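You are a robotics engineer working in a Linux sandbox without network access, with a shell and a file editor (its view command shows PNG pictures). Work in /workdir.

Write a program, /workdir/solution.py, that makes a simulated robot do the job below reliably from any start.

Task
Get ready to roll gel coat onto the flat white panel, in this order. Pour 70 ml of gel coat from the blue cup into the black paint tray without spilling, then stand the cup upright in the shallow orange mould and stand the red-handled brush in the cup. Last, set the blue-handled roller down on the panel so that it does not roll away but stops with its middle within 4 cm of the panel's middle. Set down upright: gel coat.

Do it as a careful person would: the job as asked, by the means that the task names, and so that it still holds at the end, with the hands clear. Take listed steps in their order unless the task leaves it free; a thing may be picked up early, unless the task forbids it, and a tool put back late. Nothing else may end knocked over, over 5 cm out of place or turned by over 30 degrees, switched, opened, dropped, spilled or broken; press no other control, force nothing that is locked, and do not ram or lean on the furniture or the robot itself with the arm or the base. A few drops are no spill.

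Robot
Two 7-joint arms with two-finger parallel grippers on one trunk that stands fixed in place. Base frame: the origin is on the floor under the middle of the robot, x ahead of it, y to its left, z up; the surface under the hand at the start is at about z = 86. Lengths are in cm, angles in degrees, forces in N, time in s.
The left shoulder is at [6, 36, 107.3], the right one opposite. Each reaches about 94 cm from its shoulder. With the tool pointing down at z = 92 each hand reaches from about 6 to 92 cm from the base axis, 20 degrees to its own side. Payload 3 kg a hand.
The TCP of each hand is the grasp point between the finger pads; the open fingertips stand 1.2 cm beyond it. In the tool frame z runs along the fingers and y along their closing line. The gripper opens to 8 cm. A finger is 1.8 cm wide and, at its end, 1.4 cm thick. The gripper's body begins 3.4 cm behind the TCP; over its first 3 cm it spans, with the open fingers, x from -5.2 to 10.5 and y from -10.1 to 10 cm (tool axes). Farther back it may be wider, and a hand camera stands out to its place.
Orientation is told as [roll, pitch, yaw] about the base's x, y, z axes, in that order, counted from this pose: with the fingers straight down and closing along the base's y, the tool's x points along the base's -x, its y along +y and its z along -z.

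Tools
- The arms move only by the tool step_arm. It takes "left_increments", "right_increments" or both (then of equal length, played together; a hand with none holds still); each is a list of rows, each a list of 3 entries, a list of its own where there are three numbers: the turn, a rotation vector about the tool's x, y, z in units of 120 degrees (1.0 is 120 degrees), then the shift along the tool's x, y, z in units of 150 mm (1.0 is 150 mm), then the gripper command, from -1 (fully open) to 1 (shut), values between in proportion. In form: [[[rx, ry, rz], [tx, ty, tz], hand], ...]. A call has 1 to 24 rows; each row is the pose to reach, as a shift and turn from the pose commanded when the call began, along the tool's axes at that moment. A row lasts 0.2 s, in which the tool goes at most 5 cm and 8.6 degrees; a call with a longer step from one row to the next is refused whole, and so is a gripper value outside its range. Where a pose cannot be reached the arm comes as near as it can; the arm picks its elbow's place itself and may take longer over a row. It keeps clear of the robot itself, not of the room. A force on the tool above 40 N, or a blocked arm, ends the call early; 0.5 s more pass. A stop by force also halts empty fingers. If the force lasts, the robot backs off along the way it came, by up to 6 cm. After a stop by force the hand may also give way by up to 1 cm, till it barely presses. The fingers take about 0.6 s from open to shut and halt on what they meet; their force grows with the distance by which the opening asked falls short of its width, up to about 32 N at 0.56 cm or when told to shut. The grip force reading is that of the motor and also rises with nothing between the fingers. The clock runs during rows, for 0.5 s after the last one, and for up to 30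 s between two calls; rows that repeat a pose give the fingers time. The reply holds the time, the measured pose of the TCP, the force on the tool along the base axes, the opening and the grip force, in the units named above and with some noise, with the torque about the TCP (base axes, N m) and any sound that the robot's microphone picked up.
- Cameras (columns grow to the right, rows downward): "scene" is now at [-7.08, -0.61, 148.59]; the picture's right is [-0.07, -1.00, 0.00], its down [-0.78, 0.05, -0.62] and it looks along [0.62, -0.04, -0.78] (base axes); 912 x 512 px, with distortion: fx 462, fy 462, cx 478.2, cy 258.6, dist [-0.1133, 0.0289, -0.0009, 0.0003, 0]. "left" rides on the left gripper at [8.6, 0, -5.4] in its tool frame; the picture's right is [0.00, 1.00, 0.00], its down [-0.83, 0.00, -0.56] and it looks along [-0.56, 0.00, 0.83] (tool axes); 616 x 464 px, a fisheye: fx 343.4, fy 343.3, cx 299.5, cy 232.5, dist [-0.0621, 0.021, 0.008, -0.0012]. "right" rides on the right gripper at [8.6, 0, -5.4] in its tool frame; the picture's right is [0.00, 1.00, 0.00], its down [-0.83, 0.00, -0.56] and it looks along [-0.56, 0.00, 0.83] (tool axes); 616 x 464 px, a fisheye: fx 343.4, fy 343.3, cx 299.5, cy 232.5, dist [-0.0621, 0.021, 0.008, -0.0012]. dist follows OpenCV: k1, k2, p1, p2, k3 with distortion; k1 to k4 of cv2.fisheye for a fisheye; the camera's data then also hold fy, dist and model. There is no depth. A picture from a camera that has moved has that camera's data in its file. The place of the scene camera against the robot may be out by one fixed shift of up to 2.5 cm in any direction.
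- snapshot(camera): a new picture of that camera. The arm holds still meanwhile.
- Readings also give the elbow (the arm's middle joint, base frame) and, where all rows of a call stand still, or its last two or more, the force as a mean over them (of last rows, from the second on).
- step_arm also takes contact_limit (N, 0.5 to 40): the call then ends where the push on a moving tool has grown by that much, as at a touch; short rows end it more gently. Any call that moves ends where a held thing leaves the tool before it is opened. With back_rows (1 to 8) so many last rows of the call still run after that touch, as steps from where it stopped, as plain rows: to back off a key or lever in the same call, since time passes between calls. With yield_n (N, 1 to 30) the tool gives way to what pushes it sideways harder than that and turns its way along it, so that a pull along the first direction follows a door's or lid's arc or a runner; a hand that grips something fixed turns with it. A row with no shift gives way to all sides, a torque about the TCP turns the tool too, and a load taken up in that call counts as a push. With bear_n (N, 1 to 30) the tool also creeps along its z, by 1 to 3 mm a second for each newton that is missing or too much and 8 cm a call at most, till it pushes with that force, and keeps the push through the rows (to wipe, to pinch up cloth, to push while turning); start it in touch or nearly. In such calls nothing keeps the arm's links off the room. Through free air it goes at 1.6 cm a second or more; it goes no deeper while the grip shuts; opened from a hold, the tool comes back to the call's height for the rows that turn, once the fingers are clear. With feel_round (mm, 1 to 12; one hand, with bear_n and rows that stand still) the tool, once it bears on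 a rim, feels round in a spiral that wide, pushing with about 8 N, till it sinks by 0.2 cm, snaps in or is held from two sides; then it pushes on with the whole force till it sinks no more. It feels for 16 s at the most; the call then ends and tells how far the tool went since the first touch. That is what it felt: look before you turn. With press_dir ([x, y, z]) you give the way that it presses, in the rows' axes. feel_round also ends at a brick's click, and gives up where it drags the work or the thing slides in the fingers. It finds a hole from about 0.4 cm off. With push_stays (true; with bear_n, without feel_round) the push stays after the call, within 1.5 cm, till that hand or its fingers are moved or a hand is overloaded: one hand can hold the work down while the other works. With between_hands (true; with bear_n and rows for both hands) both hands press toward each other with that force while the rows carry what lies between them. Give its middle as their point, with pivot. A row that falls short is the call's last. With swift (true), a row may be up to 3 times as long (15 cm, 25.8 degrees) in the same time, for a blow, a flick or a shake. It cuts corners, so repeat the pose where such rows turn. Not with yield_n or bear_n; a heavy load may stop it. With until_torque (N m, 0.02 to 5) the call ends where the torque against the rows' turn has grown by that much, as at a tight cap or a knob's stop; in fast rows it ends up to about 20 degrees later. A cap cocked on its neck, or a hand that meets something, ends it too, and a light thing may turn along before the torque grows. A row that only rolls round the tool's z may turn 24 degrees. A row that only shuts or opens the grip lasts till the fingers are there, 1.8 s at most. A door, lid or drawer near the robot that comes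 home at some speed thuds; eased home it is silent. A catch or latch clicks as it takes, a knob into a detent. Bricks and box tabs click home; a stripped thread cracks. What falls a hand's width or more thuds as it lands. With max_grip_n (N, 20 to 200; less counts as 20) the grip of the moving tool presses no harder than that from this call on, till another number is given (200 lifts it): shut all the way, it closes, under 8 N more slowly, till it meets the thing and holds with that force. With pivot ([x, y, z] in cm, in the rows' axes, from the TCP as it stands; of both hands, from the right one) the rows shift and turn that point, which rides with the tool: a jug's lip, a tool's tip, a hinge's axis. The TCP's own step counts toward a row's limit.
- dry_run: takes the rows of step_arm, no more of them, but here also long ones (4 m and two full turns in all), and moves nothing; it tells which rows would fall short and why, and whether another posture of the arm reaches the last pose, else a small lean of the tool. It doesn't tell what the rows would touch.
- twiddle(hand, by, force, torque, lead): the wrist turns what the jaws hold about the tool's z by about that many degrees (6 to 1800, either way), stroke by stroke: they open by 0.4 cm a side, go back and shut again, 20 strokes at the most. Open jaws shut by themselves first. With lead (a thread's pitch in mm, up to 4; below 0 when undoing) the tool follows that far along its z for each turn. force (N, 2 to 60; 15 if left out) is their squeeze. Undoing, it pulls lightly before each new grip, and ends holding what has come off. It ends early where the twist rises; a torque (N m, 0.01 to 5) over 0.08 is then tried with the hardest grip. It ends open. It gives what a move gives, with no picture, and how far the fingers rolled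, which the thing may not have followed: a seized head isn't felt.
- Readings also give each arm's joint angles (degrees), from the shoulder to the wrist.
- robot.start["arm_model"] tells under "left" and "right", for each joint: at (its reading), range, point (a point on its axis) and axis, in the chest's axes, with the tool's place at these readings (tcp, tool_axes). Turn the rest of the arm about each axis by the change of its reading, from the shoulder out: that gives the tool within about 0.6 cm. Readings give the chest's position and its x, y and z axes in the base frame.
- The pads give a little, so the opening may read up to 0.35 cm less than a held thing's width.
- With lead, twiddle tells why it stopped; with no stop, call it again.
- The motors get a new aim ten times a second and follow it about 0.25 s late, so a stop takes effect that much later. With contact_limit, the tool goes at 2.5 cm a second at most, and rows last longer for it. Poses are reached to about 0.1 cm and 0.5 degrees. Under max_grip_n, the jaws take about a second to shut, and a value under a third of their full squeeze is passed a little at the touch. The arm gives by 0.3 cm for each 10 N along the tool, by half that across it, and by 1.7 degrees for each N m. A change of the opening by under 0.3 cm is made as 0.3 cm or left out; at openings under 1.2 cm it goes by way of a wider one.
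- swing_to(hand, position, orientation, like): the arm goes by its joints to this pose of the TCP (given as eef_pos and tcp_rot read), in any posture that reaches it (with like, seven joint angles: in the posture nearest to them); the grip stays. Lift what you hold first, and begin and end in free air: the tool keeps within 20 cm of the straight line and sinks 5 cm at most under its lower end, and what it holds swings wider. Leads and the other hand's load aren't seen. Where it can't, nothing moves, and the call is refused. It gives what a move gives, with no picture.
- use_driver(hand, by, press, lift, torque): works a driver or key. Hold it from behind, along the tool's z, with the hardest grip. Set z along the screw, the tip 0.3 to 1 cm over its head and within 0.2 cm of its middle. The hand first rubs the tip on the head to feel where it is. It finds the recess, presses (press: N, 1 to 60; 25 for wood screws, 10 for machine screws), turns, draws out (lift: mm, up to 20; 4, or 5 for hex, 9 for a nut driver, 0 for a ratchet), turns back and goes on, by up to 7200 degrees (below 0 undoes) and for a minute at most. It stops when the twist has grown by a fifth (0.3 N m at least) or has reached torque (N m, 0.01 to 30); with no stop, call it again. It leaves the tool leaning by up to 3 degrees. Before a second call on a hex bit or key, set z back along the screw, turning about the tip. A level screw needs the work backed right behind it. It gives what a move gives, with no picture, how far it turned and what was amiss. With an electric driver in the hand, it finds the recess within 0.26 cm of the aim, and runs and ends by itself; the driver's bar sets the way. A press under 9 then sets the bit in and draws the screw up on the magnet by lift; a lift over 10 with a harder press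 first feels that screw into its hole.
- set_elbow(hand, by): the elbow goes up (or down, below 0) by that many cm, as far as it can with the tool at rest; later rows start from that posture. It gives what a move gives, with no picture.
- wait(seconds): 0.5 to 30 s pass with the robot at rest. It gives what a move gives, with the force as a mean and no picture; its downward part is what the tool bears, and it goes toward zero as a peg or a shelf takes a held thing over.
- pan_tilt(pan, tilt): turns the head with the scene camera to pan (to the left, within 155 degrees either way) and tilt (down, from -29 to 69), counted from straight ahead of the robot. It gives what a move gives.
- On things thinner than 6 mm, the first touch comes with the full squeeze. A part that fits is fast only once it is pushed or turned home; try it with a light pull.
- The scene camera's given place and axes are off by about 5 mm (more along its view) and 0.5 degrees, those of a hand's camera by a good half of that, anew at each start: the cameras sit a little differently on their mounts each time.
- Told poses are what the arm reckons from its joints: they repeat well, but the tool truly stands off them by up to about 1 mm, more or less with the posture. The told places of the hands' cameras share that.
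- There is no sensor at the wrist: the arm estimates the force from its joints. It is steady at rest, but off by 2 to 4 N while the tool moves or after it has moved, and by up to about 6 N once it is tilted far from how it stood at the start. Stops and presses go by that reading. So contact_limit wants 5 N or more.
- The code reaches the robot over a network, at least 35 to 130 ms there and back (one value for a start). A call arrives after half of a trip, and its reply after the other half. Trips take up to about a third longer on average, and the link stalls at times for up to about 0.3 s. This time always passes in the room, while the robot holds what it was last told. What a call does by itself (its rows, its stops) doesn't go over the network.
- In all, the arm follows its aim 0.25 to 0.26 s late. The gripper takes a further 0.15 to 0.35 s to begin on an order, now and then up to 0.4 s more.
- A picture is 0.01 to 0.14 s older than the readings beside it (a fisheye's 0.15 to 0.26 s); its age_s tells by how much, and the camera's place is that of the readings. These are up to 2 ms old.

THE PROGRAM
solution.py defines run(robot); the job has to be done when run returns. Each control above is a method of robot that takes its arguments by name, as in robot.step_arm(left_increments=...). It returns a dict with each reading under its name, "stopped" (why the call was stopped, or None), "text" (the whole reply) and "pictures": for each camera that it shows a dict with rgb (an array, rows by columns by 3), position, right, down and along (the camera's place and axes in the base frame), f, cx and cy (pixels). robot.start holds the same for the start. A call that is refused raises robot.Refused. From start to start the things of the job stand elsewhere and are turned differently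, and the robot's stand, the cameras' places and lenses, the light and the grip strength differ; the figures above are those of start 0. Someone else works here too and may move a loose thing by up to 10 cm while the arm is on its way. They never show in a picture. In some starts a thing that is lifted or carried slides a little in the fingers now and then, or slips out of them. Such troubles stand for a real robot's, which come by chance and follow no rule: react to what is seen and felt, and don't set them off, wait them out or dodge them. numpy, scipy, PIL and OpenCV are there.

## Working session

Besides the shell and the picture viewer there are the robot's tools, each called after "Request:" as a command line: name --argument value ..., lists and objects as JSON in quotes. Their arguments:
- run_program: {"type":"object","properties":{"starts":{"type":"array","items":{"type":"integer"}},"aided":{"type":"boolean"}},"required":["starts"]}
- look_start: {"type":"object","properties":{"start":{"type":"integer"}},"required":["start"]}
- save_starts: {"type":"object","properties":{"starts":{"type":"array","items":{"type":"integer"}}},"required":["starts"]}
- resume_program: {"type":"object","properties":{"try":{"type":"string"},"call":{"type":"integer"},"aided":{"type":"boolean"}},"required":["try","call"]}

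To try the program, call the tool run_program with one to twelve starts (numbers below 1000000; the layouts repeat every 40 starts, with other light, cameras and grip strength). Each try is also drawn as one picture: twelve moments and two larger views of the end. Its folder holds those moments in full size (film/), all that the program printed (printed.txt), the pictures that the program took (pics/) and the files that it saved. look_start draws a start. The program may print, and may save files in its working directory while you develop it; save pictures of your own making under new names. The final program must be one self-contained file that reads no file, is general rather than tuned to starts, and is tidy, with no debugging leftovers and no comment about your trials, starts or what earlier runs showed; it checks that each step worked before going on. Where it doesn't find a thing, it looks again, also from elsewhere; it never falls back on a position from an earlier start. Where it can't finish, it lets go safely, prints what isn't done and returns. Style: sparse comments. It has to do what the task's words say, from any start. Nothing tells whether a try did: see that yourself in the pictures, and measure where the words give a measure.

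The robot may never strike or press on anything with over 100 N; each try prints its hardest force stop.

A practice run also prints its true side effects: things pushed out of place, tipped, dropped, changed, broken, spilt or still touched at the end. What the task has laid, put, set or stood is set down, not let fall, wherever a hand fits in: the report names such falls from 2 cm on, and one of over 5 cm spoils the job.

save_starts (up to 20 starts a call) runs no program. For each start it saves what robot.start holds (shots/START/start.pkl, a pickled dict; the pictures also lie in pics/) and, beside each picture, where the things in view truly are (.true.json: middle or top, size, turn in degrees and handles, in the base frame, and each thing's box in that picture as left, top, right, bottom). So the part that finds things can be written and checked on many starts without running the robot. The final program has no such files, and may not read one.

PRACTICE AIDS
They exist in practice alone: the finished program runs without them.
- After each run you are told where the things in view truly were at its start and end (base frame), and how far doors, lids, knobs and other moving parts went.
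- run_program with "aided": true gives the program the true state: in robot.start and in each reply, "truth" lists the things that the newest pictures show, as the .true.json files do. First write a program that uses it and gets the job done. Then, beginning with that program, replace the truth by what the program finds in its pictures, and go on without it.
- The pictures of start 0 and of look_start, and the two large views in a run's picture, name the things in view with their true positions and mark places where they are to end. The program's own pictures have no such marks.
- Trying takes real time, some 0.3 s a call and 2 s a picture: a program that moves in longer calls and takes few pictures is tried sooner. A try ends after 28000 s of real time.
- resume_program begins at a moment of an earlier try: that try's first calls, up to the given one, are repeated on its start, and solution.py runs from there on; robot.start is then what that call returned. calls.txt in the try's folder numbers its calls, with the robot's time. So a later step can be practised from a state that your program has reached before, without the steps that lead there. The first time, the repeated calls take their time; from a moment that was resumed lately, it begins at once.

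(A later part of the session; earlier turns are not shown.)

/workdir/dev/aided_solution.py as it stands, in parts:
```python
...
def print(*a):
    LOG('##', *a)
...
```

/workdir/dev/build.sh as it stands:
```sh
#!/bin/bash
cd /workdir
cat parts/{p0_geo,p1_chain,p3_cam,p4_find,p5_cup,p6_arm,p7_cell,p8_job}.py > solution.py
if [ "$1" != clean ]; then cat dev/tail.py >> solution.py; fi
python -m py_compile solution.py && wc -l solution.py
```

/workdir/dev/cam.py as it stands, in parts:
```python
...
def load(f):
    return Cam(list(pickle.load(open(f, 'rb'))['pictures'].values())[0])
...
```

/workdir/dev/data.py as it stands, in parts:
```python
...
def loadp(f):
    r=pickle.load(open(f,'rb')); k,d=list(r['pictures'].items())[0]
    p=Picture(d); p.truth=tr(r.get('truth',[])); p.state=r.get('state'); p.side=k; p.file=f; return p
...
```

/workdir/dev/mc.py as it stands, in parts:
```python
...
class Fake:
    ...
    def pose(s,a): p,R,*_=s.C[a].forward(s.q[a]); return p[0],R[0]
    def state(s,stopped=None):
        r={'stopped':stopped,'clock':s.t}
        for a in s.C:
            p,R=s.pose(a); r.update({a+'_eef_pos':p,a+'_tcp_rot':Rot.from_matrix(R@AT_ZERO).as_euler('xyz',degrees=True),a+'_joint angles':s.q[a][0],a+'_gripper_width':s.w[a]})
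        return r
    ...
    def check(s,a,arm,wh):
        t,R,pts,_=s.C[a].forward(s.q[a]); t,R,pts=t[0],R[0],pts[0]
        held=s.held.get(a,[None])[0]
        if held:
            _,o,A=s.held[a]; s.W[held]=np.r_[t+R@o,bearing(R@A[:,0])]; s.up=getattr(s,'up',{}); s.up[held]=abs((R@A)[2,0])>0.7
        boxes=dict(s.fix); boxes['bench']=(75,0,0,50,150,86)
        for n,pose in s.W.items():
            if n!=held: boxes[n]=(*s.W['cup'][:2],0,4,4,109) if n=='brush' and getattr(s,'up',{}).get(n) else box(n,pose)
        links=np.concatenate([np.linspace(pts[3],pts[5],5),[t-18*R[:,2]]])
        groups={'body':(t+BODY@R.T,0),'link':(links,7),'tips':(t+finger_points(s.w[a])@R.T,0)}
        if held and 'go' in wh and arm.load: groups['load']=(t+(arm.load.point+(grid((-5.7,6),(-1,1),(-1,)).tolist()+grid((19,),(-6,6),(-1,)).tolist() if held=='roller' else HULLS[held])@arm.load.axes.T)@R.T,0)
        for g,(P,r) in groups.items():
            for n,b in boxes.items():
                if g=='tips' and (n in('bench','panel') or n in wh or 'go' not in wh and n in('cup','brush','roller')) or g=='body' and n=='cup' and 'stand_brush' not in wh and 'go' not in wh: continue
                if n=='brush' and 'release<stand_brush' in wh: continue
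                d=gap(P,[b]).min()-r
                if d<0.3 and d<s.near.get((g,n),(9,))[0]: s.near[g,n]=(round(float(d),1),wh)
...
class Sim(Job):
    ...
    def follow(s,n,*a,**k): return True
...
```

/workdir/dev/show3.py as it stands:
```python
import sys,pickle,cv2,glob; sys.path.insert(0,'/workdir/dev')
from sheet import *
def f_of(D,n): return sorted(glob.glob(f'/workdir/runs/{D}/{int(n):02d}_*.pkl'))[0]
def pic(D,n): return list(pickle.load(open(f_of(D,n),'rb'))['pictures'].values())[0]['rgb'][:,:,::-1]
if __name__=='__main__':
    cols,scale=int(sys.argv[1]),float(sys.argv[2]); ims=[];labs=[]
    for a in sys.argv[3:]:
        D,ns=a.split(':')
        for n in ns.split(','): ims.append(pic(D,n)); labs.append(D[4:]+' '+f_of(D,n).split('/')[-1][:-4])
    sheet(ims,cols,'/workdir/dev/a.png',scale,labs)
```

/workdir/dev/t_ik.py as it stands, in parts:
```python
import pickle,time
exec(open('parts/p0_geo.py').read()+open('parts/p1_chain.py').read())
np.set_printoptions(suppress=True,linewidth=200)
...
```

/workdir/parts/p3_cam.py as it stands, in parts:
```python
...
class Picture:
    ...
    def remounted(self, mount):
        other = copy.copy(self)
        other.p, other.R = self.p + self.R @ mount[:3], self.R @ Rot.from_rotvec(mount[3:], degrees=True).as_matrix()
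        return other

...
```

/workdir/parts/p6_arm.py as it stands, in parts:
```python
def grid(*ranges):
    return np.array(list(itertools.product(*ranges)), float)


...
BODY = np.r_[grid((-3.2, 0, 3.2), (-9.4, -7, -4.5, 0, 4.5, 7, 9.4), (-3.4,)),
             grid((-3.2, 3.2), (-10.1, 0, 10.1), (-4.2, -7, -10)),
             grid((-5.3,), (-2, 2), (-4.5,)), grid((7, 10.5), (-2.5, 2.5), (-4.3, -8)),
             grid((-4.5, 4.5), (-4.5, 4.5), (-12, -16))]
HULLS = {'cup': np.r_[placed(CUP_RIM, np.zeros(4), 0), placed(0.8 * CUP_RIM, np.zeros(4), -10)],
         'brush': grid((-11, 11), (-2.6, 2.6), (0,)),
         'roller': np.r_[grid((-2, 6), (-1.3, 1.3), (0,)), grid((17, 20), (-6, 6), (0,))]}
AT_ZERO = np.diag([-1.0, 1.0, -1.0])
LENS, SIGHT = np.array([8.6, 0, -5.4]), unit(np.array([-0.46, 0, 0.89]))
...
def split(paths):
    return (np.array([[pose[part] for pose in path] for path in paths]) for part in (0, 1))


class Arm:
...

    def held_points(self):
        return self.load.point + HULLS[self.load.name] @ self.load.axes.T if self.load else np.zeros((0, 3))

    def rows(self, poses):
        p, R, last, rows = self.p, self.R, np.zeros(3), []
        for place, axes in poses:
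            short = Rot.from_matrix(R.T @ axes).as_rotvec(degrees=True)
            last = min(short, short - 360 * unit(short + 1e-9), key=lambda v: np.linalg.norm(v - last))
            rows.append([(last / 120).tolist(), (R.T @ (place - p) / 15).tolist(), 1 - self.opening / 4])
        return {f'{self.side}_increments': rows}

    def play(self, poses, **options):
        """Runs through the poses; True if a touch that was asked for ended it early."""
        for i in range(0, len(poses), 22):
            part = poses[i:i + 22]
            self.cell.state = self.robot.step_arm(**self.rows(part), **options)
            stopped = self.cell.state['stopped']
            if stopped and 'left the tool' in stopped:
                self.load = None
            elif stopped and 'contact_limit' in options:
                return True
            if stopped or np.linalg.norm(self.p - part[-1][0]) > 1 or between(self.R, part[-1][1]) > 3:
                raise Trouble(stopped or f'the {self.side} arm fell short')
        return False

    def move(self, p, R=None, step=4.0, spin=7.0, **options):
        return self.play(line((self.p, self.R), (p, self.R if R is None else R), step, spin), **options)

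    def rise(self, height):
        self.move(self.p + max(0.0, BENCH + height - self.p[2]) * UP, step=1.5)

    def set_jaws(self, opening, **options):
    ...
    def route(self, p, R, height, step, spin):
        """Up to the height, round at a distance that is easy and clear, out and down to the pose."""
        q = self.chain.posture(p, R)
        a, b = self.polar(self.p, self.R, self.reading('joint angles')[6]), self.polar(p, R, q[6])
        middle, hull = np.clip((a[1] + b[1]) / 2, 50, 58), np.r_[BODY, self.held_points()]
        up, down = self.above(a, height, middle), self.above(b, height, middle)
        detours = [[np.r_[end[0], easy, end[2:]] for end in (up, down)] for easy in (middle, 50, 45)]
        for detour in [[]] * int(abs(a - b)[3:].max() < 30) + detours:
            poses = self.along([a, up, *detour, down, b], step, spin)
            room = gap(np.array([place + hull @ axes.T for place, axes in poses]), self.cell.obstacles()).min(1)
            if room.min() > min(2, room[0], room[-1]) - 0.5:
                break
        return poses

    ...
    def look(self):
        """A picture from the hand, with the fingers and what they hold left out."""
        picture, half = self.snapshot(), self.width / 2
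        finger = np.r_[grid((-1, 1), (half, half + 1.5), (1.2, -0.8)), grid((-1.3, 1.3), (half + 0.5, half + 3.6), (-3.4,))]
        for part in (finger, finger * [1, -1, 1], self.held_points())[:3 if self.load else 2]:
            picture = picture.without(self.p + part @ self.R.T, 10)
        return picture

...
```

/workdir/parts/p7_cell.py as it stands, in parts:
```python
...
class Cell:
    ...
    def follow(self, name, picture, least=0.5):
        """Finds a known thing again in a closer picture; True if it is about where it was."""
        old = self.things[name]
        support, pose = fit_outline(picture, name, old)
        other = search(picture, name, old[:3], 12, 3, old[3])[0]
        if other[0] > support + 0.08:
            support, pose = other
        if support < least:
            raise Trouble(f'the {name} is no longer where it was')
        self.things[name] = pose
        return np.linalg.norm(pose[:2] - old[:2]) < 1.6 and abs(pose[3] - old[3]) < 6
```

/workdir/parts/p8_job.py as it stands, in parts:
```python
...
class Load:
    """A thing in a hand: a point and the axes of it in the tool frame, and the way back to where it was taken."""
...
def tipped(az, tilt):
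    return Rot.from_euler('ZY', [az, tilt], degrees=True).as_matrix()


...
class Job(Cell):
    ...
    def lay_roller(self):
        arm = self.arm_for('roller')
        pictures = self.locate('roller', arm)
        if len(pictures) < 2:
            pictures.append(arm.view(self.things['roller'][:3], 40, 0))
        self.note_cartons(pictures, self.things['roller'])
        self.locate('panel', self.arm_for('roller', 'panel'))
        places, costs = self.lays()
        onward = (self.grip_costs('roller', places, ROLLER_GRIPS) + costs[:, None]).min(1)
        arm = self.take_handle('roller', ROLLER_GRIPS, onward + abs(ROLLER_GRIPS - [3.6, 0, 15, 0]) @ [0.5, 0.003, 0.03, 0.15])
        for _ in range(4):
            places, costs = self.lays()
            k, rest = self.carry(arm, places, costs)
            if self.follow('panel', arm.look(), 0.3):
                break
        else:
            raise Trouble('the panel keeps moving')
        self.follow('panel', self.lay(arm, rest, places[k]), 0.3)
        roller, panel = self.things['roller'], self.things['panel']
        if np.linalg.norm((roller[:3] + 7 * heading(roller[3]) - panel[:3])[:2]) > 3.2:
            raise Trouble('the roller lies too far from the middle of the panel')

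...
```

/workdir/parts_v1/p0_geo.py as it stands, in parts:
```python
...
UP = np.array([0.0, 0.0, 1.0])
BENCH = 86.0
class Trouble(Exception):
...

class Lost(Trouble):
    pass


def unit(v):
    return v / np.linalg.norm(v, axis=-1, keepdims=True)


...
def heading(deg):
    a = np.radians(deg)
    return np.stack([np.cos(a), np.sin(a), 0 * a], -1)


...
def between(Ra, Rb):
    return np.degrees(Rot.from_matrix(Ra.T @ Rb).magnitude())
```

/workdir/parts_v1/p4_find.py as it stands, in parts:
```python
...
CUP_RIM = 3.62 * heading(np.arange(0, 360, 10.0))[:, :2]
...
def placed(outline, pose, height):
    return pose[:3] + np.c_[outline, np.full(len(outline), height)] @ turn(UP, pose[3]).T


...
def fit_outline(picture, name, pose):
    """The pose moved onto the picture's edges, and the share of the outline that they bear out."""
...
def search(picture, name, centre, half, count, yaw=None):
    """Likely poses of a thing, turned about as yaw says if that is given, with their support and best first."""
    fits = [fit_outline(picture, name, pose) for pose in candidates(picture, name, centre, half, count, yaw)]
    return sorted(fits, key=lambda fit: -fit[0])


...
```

View /workdir/dev/a.png

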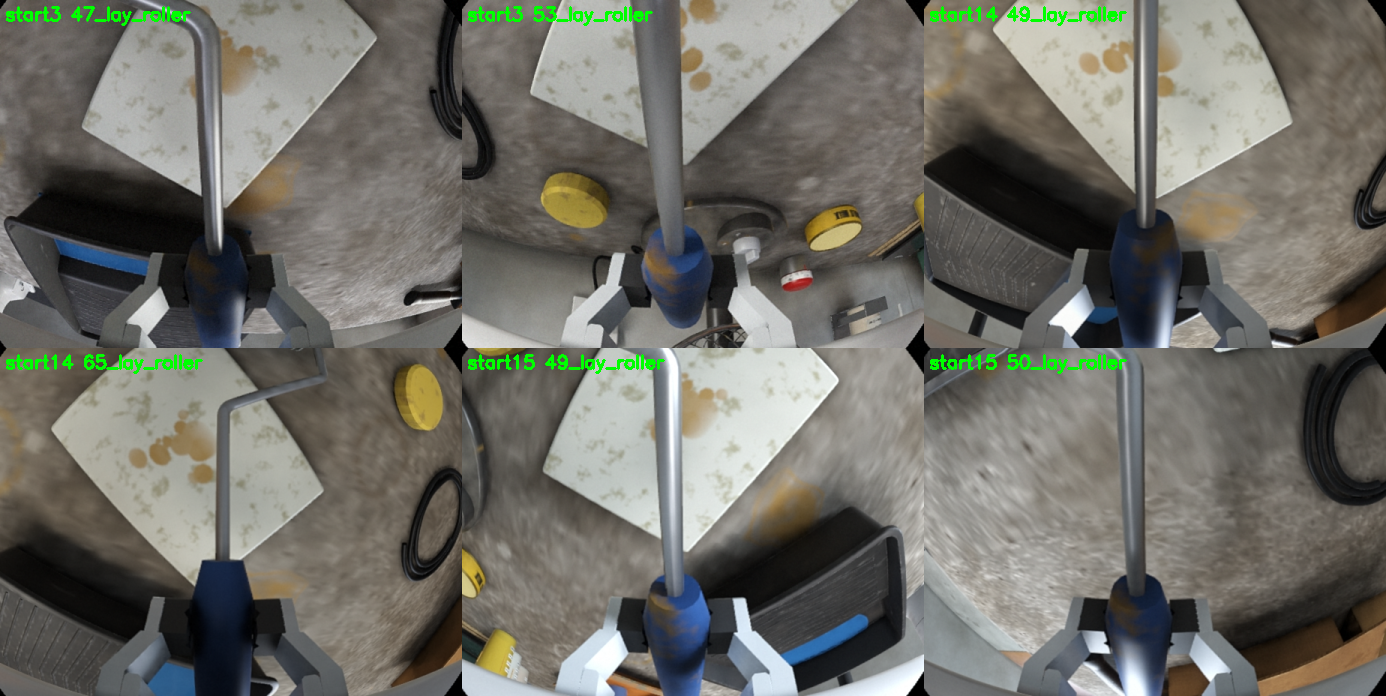

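```bash
cd /workdir && cat > /tmp/e.py <<'EOF'
import sys; sys.path.insert(0,'/workdir/dev'); from ed import sub
sub('p6_arm.py',
("HULLS = {","AT_ZERO ="),
'''# The convex parts of what a hand may hold.
HULLS = {'cup': [np.r_[placed(CUP_RIM, np.zeros(4), 0), placed(0.8 * CUP_RIM, np.zeros(4), -10)]],
         'brush': [grid((-11, 11), (-2.6, 2.6), (0,))],
         'roller': [grid((-2, 6), (-1.3, 1.3), (0,)), grid((6, 14), (-0.4, 0.4), (0,)), grid((14, 20), (-6, 6), (0,))]}
''',
("    def held_points(self):","    def rows("),
'''    def held_parts(self):
        return [self.load.point + hull @ self.load.axes.T for hull in HULLS[self.load.name]] if self.load else []

''',
"np.r_[BODY, self.held_points()]","np.concatenate([BODY, *self.held_parts()])",
"(finger, finger * [1, -1, 1], self.held_points())[:3 if self.load else 2]","(finger, finger * [1, -1, 1], *self.held_parts())")
sub('p7_cell.py',"if other[0] > support + 0.08:","if other[0] > max(support + 0.08, 0.45):")
EOF
python /tmp/e.py && dev/build.sh && sed -i 's/else HULLS\[held\])/else HULLS[held][0])/' dev/mc.py && cat > dev/t_pan.py <<'EOF'
exec(open('/workdir/dev/data.py').read())
import sys
def fake(p,side,load=None):
    a=Arm.__new__(Arm); a.side=side; a.cell=SimpleNamespace(state=p.state); a.load=None; a.snapshot=lambda *k:p; return a
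for D in ('014_start3','014_start14','014_start15','014_start7','014_start18','014_start4','013_start0','013_start2','013_start5'):
    log=open(f'/workdir/runs/{D}/log.txt').read()
    mounts=[np.array(m.split(),float) for m in re.findall(r'camera_mount \[([^\]]*)\]',log)]
    for f in sorted(glob.glob(f'/workdir/runs/{D}/*_lay_roller.pkl')):
        p=loadp(f)
        if p.state[p.side+'_gripper_width']>3 or 'panel' not in p.truth: continue
        p=p.remounted(mounts[-1]); a=fake(p,p.side); T=p.truth
        r=T['roller']; pose=np.r_[np.array(r['centre'])-7*heading(r['yaw']),r['yaw']]
        a.load=Load(a,'roller',pose[:3],tipped(pose[3],0),None)
        q=a.look(); true=np.r_[T['panel']['centre'][:2],86,T['panel']['yaw']]
        s,po=fit_outline(q,'panel',true+[.3,.3,0,1]); 
        o=search(q,'panel',true[:3]+[5,-6,0],12,3,true[3]+15)
        print(D,f[-18:-15],'%.2f'%s,po-true,[(round(float(s),2),*(q-true)[[0,1,3]].round(1).tolist()) for s,q in o])
EOF
python dev/t_pan.py
```

```text
1419 solution.py
014_start3 /47 0.97 [ 0.25 -0.02  0.    0.65] [(0.97, 0.3, -0.0, 0.7), (0.19, -2.7, -8.2, 6.8), (0.16, -5.9, -16.5, 3.8)]
014_start3 /53 0.78 [-0.19  0.02  0.    1.03] [(0.78, -0.2, 0.0, 1.0), (0.6, 6.4, -2.7, 0.8), (0.29, 5.4, -9.6, 24.5)]
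014_start3 /59 1.00 [ 0.22 -0.04  0.    0.6 ] [(1.0, 0.2, -0.0, 0.6), (0.23, -3.1, -8.2, 8.3), (0.17, -6.0, -16.4, 6.2)]
014_start3 /65 0.82 [ 0.38 -0.02  0.    0.91] [(0.77, -2.0, 0.9, 1.4), (0.51, 3.6, -1.3, 0.5), (0.13, -3.9, -8.2, -14.5)]
014_start3 /71 0.98 [-0.05  0.    0.    0.61] [(0.98, -0.1, 0.0, 0.6), (0.6, 6.4, -2.7, 0.5), (0.33, 6.2, -11.0, 28.5)]
014_start3 /72 1.00 [ 0.17 -0.18  0.    0.57] [(1.0, 0.2, -0.2, 0.6), (0.55, 7.0, -2.9, 1.7), (0.44, 12.0, -4.1, 7.5)]
014_start3 /73 0.95 [ 0.28 -0.04  0.    0.74] [(0.95, 0.3, -0.0, 0.7), (0.19, -5.9, -16.6, 3.8), (0.17, -3.6, -8.7, 24.5)]
014_start3 /79 0.97 [ 0.26 -0.07  0.    0.69] [(0.97, 0.3, -0.1, 0.7), (0.7, -5.3, 2.3, -0.6), (0.22, -4.1, -8.2, -16.0)]
014_start3 /85 0.45 [0.22 0.02 0.   1.24] [(0.35, -1.4, 1.8, 20.0), (0.28, -6.8, -16.3, 6.9), (0.22, -4.4, -14.7, 43.7)]
014_start3 /86 0.95 [-0.06  0.    0.    0.57] [(0.95, -0.1, 0.0, 0.6), (0.63, 6.4, -2.7, 0.3), (0.55, -7.6, 3.1, 0.7)]
014_start3 /87 0.42 [ 0.2  -0.    0.   -0.13] [(0.42, 0.2, -0.0, -0.1), (0.29, -3.7, -7.0, -8.5), (0.26, -0.8, 4.3, 23.7)]
014_start14 /49 0.90 [ 0.08  0.14  0.   -1.2 ] [(0.9, 0.1, 0.1, -1.2), (0.56, -1.5, -4.0, -1.8), (0.29, -3.2, -1.0, 52.0)]
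014_start14 /65 0.98 [-0.02 -0.02  0.   -0.6 ] [(0.98, -0.0, -0.0, -0.6), (0.25, 8.8, -16.3, 30.3), (0.14, -5.7, 5.0, 39.1)]
014_start15 /49 0.98 [ 0.01 -0.18  0.    0.91] [(0.98, 0.0, -0.2, 0.9), (0.54, -0.1, 5.8, 1.2), (0.26, -4.5, 1.8, -34.1)]
014_start15 /50 0.00 [0.3 0.3 0.  1. ] [(0.28, 12.0, -18.6, 63.5), (0.27, 10.7, -15.1, -23.0), (0.19, 1.6, -19.2, -22.9)]
014_start15 /56 0.97 [ 0.01 -0.19  0.    0.92] [(0.97, 0.0, -0.2, 0.9), (0.55, -0.1, 6.0, 1.4), (0.28, -4.6, 1.8, -34.3)]
014_start15 /62 0.78 [ 0.09 -0.35  0.    1.46] [(0.78, 0.1, -0.4, 1.5), (0.61, -0.0, 4.7, 1.4), (0.35, -7.1, 2.0, -17.1)]
014_start15 /68 0.77 [ 0.06 -0.31  0.    1.32] [(0.77, 0.1, -0.3, 1.3), (0.6, -0.1, 4.7, 1.6), (0.38, -7.6, 1.7, -13.6)]
014_start15 /74 0.98 [ 0.02 -0.17  0.    0.89] [(0.98, 0.0, -0.2, 0.9), (0.56, -0.1, 5.1, 1.2), (0.26, -5.3, 2.2, -28.5)]
014_start15 /80 0.77 [ 0.08 -0.31  0.    1.33] [(0.77, 0.1, -0.3, 1.3), (0.62, -0.0, 4.6, 1.4), (0.37, -7.6, 1.6, -14.1)]
014_start15 /86 0.75 [ 0.07 -0.3   0.    1.34] [(0.75, 0.1, -0.3, 1.3), (0.57, -0.1, 5.0, 1.6), (0.42, -7.6, 1.7, -13.7)]
014_start15 /92 0.78 [ 0.07 -0.28  0.    1.32] [(0.78, 0.1, -0.3, 1.3), (0.63, -0.0, 4.4, 1.4), (0.38, -7.6, 1.7, -13.5)]
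014_start15 /98 0.50 [-0.09  0.07  0.   -0.04] [(0.37, -4.5, -5.7, 40.3), (0.33, 4.0, -20.0, -45.1), (0.27, 7.6, -13.7, -12.9)]
014_start7 /59 0.40 [-0.15  0.    0.    0.71] [(0.4, 17.2, -0.1, 44.2), (0.29, 9.9, -13.9, 17.7), (0.27, 12.3, -15.3, -20.3)]
014_start18 /46 1.00 [-0.2  -0.29  0.   -0.04] [(1.0, -0.2, -0.3, -0.0), (0.63, -1.3, -6.9, -0.2), (0.36, 9.6, -2.6, -22.4)]
014_start4 /49 0.84 [-0.09 -0.39  0.   -0.96] [(0.84, -0.1, -0.4, -1.0), (0.24, 5.6, -14.2, -25.2), (0.16, 16.3, -16.8, -4.0)]
013_start0 /74 0.78 [-0.24 -0.07  0.   -0.38] [(0.78, -0.2, -0.1, -0.4), (0.36, 4.8, -10.6, 55.3), (0.22, 8.0, -7.2, 59.6)]
013_start2 /57 0.95 [ 0.01  0.01  0.   -0.55] [(0.95, 0.0, 0.0, -0.6), (0.41, -6.7, 1.4, -8.3), (0.24, 8.2, -11.0, 21.2)]
013_start5 /56 0.77 [-0.18  0.05  0.    1.24] [(0.3, 3.1, -1.6, -25.8), (0.27, -2.7, 2.6, 27.9), (0.21, -2.7, 0.3, -18.9)]
```

```bash
cd /workdir && awk '$0 ~ /#(23[2-9]|24[0-9]|25[0-9]|26[0-9])\]/' runs/014_start14/log.txt | cut -c1-200 | head -60
```

```text
[ 428.1 #232]    step_arm r 13 play<go<carry<lay_roller [79.35 -7.21 99.48] [  14   56   16   44  -13   81 -190] F [ 1.  -0.2 -3.5] w 2.32 
[ 428.1 #232] go right k 2 cost 2.62 best 2.62 n 2 / 8 tool [35.3 -0.  -0.2] (0.1s)
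[ 429.2 #234] snap 49 right lay_roller
[ 429.2 #234] search panel [(0.26, 76.5, 3.6, 182.9), (0.18, 80.5, 1.6, 134.2), (0.06, 78.5, -3.1, 162.9)] (0.1s)
[ 429.2 #234] !! follow Trouble the panel is no longer where it was
[ 429.2 #234] !! lay_roller Trouble the panel is no longer where it was
[ 431.9 #236]    step_arm l 1 play<move<rise<put_back [ 32.    67.82 126.16] [-53 -26   2 117   1  89 -21] F [ 0.1 -0.8 -0.2] w 7.98 
[ 433.8 #237]    step_arm l 6 play<set_jaws<put_back [ 32.    67.82 126.16] [-53 -26   2 117   1  89 -21] F [ 0.1 -0.6 -0.1] w 7.98 
[ 433.8 #237] put_back ===== None (0.0s)
[ 437.6 #239]    step_arm r 11 play<move<rise<put_back [ 79.26  -7.36 103.78] [  18   63   14   24  -13   93 -192] F [ 0.9 -0.5 -2.4] w 2.32 
[ 442.7 #240]    step_arm r 22 play<move<lower<put_back [79.46 -7.27 93.02] [  13   57   17   52  -15   72 -189] F [ 0.7 -0.7  0.2] w 2.36 
[ 445.1 #241]    step_arm r 8 play<move<lower<put_back [79.25 -7.34 89.6 ] [  13   59   16   55  -15   68 -188] F [2.1 1.  1. ] w 2.32 stopped in row 8 (right hand): the force on the tool changed by a
[ 446.2 #242]    step_arm r 2 play<move<lower<put_back [79.21 -7.33 89.6 ] [  13   59   16   55  -15   68 -188] F [2.7 1.1 0. ] w 2.32 stopped in row 2 (right hand): the force on the tool changed by a
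[ 449.2 #243]    step_arm r 6 play<set_jaws<release<put_back [79.14 -7.34 89.59] [  13   59   16   54  -15   69 -188] F [ 1.   0.2 -1.5] w 4.64 
[ 453.0 #244]    step_arm r 15 play<move<release<put_back [ 79.08  -7.49 103.68] [  17   63   16   24  -14   94 -192] F [ 1.3 -2.3 -0.7] w 4.64 
[ 453.9 #245]    step_arm r 2 play<move<rise<put_back [ 79.07  -7.5  103.71] [  17   63   16   25  -14   94 -192] F [ 1.1 -2.2 -0.5] w 4.64 
[ 453.9 #245] !! put_back Trouble the right arm fell short
[ 456.3 #247]    step_arm l 1 play<move<rise<put_back [ 31.99  67.83 126.16] [-53 -26   2 117   1  89 -21] F [-1.4 -1.1 -1. ] w 7.98 
[ 458.2 #248]    step_arm l 6 play<set_jaws<put_back [ 31.99  67.83 126.16] [-53 -26   2 117   1  89 -21] F [-1.5 -1.  -1.1] w 7.98 
[ 458.2 #248] put_back ===== None (0.0s)
[ 460.6 #250]    step_arm r 2 play<move<rise<put_back [ 78.98  -7.55 104.07] [  17   62   16   26  -14   93 -192] F [ 0.7 -1.6 -1.3] w 4.64 
[ 460.6 #250] !! put_back Trouble the right arm fell short
[ 463.1 #252]    step_arm l 1 play<move<rise<put_back [ 31.99  67.83 126.16] [-53 -26   2 117   1  89 -21] F [-1.  -0.5 -0.9] w 7.98 
[ 465.0 #253]    step_arm l 6 play<set_jaws<put_back [ 31.99  67.83 126.16] [-53 -26   2 117   1  89 -21] F [-1.  -0.6 -0.9] w 7.98 
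[ 465.0 #253] put_back ===== None (0.0s)
[ 468.0 #255]    step_arm r 2 play<move<rise<put_back [ 78.77  -7.68 105.01] [  17   62   15   25  -14   94 -192] F [ 0.6 -1.3 -1.4] w 4.64 
[ 468.0 #255] !! put_back Trouble the right arm fell short
[ 470.4 #257]    step_arm l 1 play<move<rise<put_back [ 31.98  67.83 126.16] [-53 -26   2 117   1  89 -21] F [-0.7 -0.4 -1. ] w 7.98 
[ 472.3 #258]    step_arm l 6 play<set_jaws<put_back [ 31.98  67.83 126.16] [-53 -26   2 117   1  89 -21] F [-0.6 -0.6 -0.9] w 7.98 
[ 472.3 #258] put_back ===== None (0.0s)
[ 474.9 #260]    step_arm r 1 play<move<rise<put_back [ 78.56  -7.72 105.93] [  17   60   15   27  -13   94 -192] F [ 0.2 -1.2 -2.5] w 4.64 
[ 477.3 #261]    step_arm r 6 play<set_jaws<put_back [ 78.57  -7.71 105.93] [  17   60   15   27  -13   94 -192] F [ 0.3 -1.1 -2.7] w 8.02 
[ 477.3 #261] put_back ===== None (0.0s)
[ 482.6 #263]    step_arm r 22 play<go<park [ 63.61 -44.81 119.05] [ -11    4    2   96    0   80 -122] F [ 0.2 -1.9 -0.7] w 8.02 
[ 488.4 #264]    step_arm r 22 play<go<park [ 40.54 -78.45 126.12] [-30  -2 -21  92  -1  89 -20] F [-0.1  1.5 -0.9] w 8.02 
[ 490.0 #265]    step_arm r 4 play<go<park [ 32.03 -68.04 125.96] [-31 -27 -15 117  -6  89 -15] F [ 1.8 -1.4 -2. ] w 8.02 
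[ 490.0 #265] go right k 0 cost 0.00 best 0.00 n 1 / 1 tool [150.1  -0.1   0. ] (0.1s)
[ 495.8 #267]    step_arm r 21 play<go<view<locate [ 57.74 -30.53 110.93] [  2   5  12 106 -20  89 -43] F [-1.1  0.9 -1.4] w 8.02 
[ 495.8 #267] go right k 60 cost 0.67 best 0.67 n 130 / 133 tool [-118.8   27.     0. ] (0.0s)
[ 497.0 #269] snap 50 right locate-view
[ 497.0 #269] search roller [(0.51, 53.3, -19.7, 1.1), (0.51, 62.2, -19.5, 1.3), (0.45, 66.7, -16.8, 91.4)] (0.0s)
[ 497.0 #269] spot roller None {'centre': [84.0, -6.9, 88.2], 'yaw': 20.0, 'tilt': 172} (0.0s)
```

```bash
cd /workdir && cat > /tmp/e.py <<'EOF'
import sys; sys.path.insert(0,'/workdir/dev'); from ed import sub
sub('p0_geo.py','''class Lost(Trouble):
    pass
''','''class Lost(Trouble):
    pass


class Short(Trouble):
    pass
''')
sub('p6_arm.py',
'''            if stopped or np.linalg.norm(self.p - part[-1][0]) > 1 or between(self.R, part[-1][1]) > 3:
                raise Trouble(stopped or f'the {self.side} arm fell short')
''','''            if stopped:
                raise Trouble(stopped)
            if np.linalg.norm(self.p - part[-1][0]) > 1 or between(self.R, part[-1][1]) > 3:
                raise Short(f'the {self.side} arm fell short')
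''',
'''        self.move(self.p + max(0.0, BENCH + height - self.p[2]) * UP, step=1.5)
''','''        if self.p[2] < BENCH + height:
            with suppress(Short):
                self.move(np.r_[self.p[:2], BENCH + height], step=1.5)
''')
EOF
python /tmp/e.py && dev/build.sh; python dev/show3.py 2 0.8 014_start7:59 014_start3:85,87 014_start15:98
```

```text
1427 solution.py
```

View /workdir/dev/a.png

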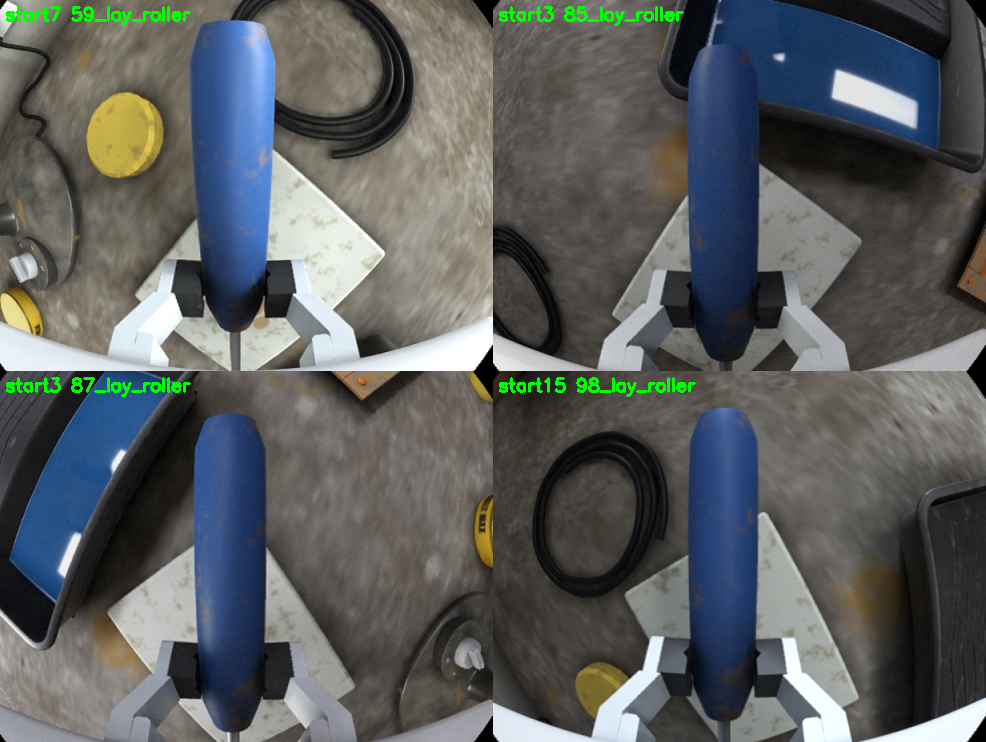

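```bash
cd /workdir && cat > /tmp/e.py <<'EOF'
import sys; sys.path.insert(0,'/workdir/dev'); from ed import sub
sub('p6_arm.py','grid((-2, 6), (-1.3, 1.3), (0,))','grid((-5.7, 6), (-1.3, 1.3), (0,))')
sub('p8_job.py',"self.follow('panel', arm.look(), 0.3)","self.follow('panel', arm.look(), 0.2)")
EOF
python /tmp/e.py && dev/build.sh; python dev/t_pan.py | awk '{print $1,$2,$3}' | tr '\n' ';'
```

```text
1427 solution.py
014_start3 /47 0.97;014_start3 /53 0.78;014_start3 /59 1.00;014_start3 /65 0.82;014_start3 /71 0.98;014_start3 /72 1.00;014_start3 /73 0.95;014_start3 /79 0.97;014_start3 /85 0.47;014_start3 /86 0.98;014_start3 /87 0.43;014_start14 /49 0.90;014_start14 /65 0.98;014_start15 /49 0.98;014_start15 /50 0.00;014_start15 /56 0.97;014_start15 /62 0.78;014_start15 /68 0.77;014_start15 /74 0.98;014_start15 /80 0.77;014_start15 /86 0.75;014_start15 /92 0.78;014_start15 /98 0.52;014_start7 /59 0.42;014_start18 /46 0.93;014_start4 /49 0.84;013_start0 /74 0.82;013_start2 /57 0.95;013_start5 /56 0.85;
```

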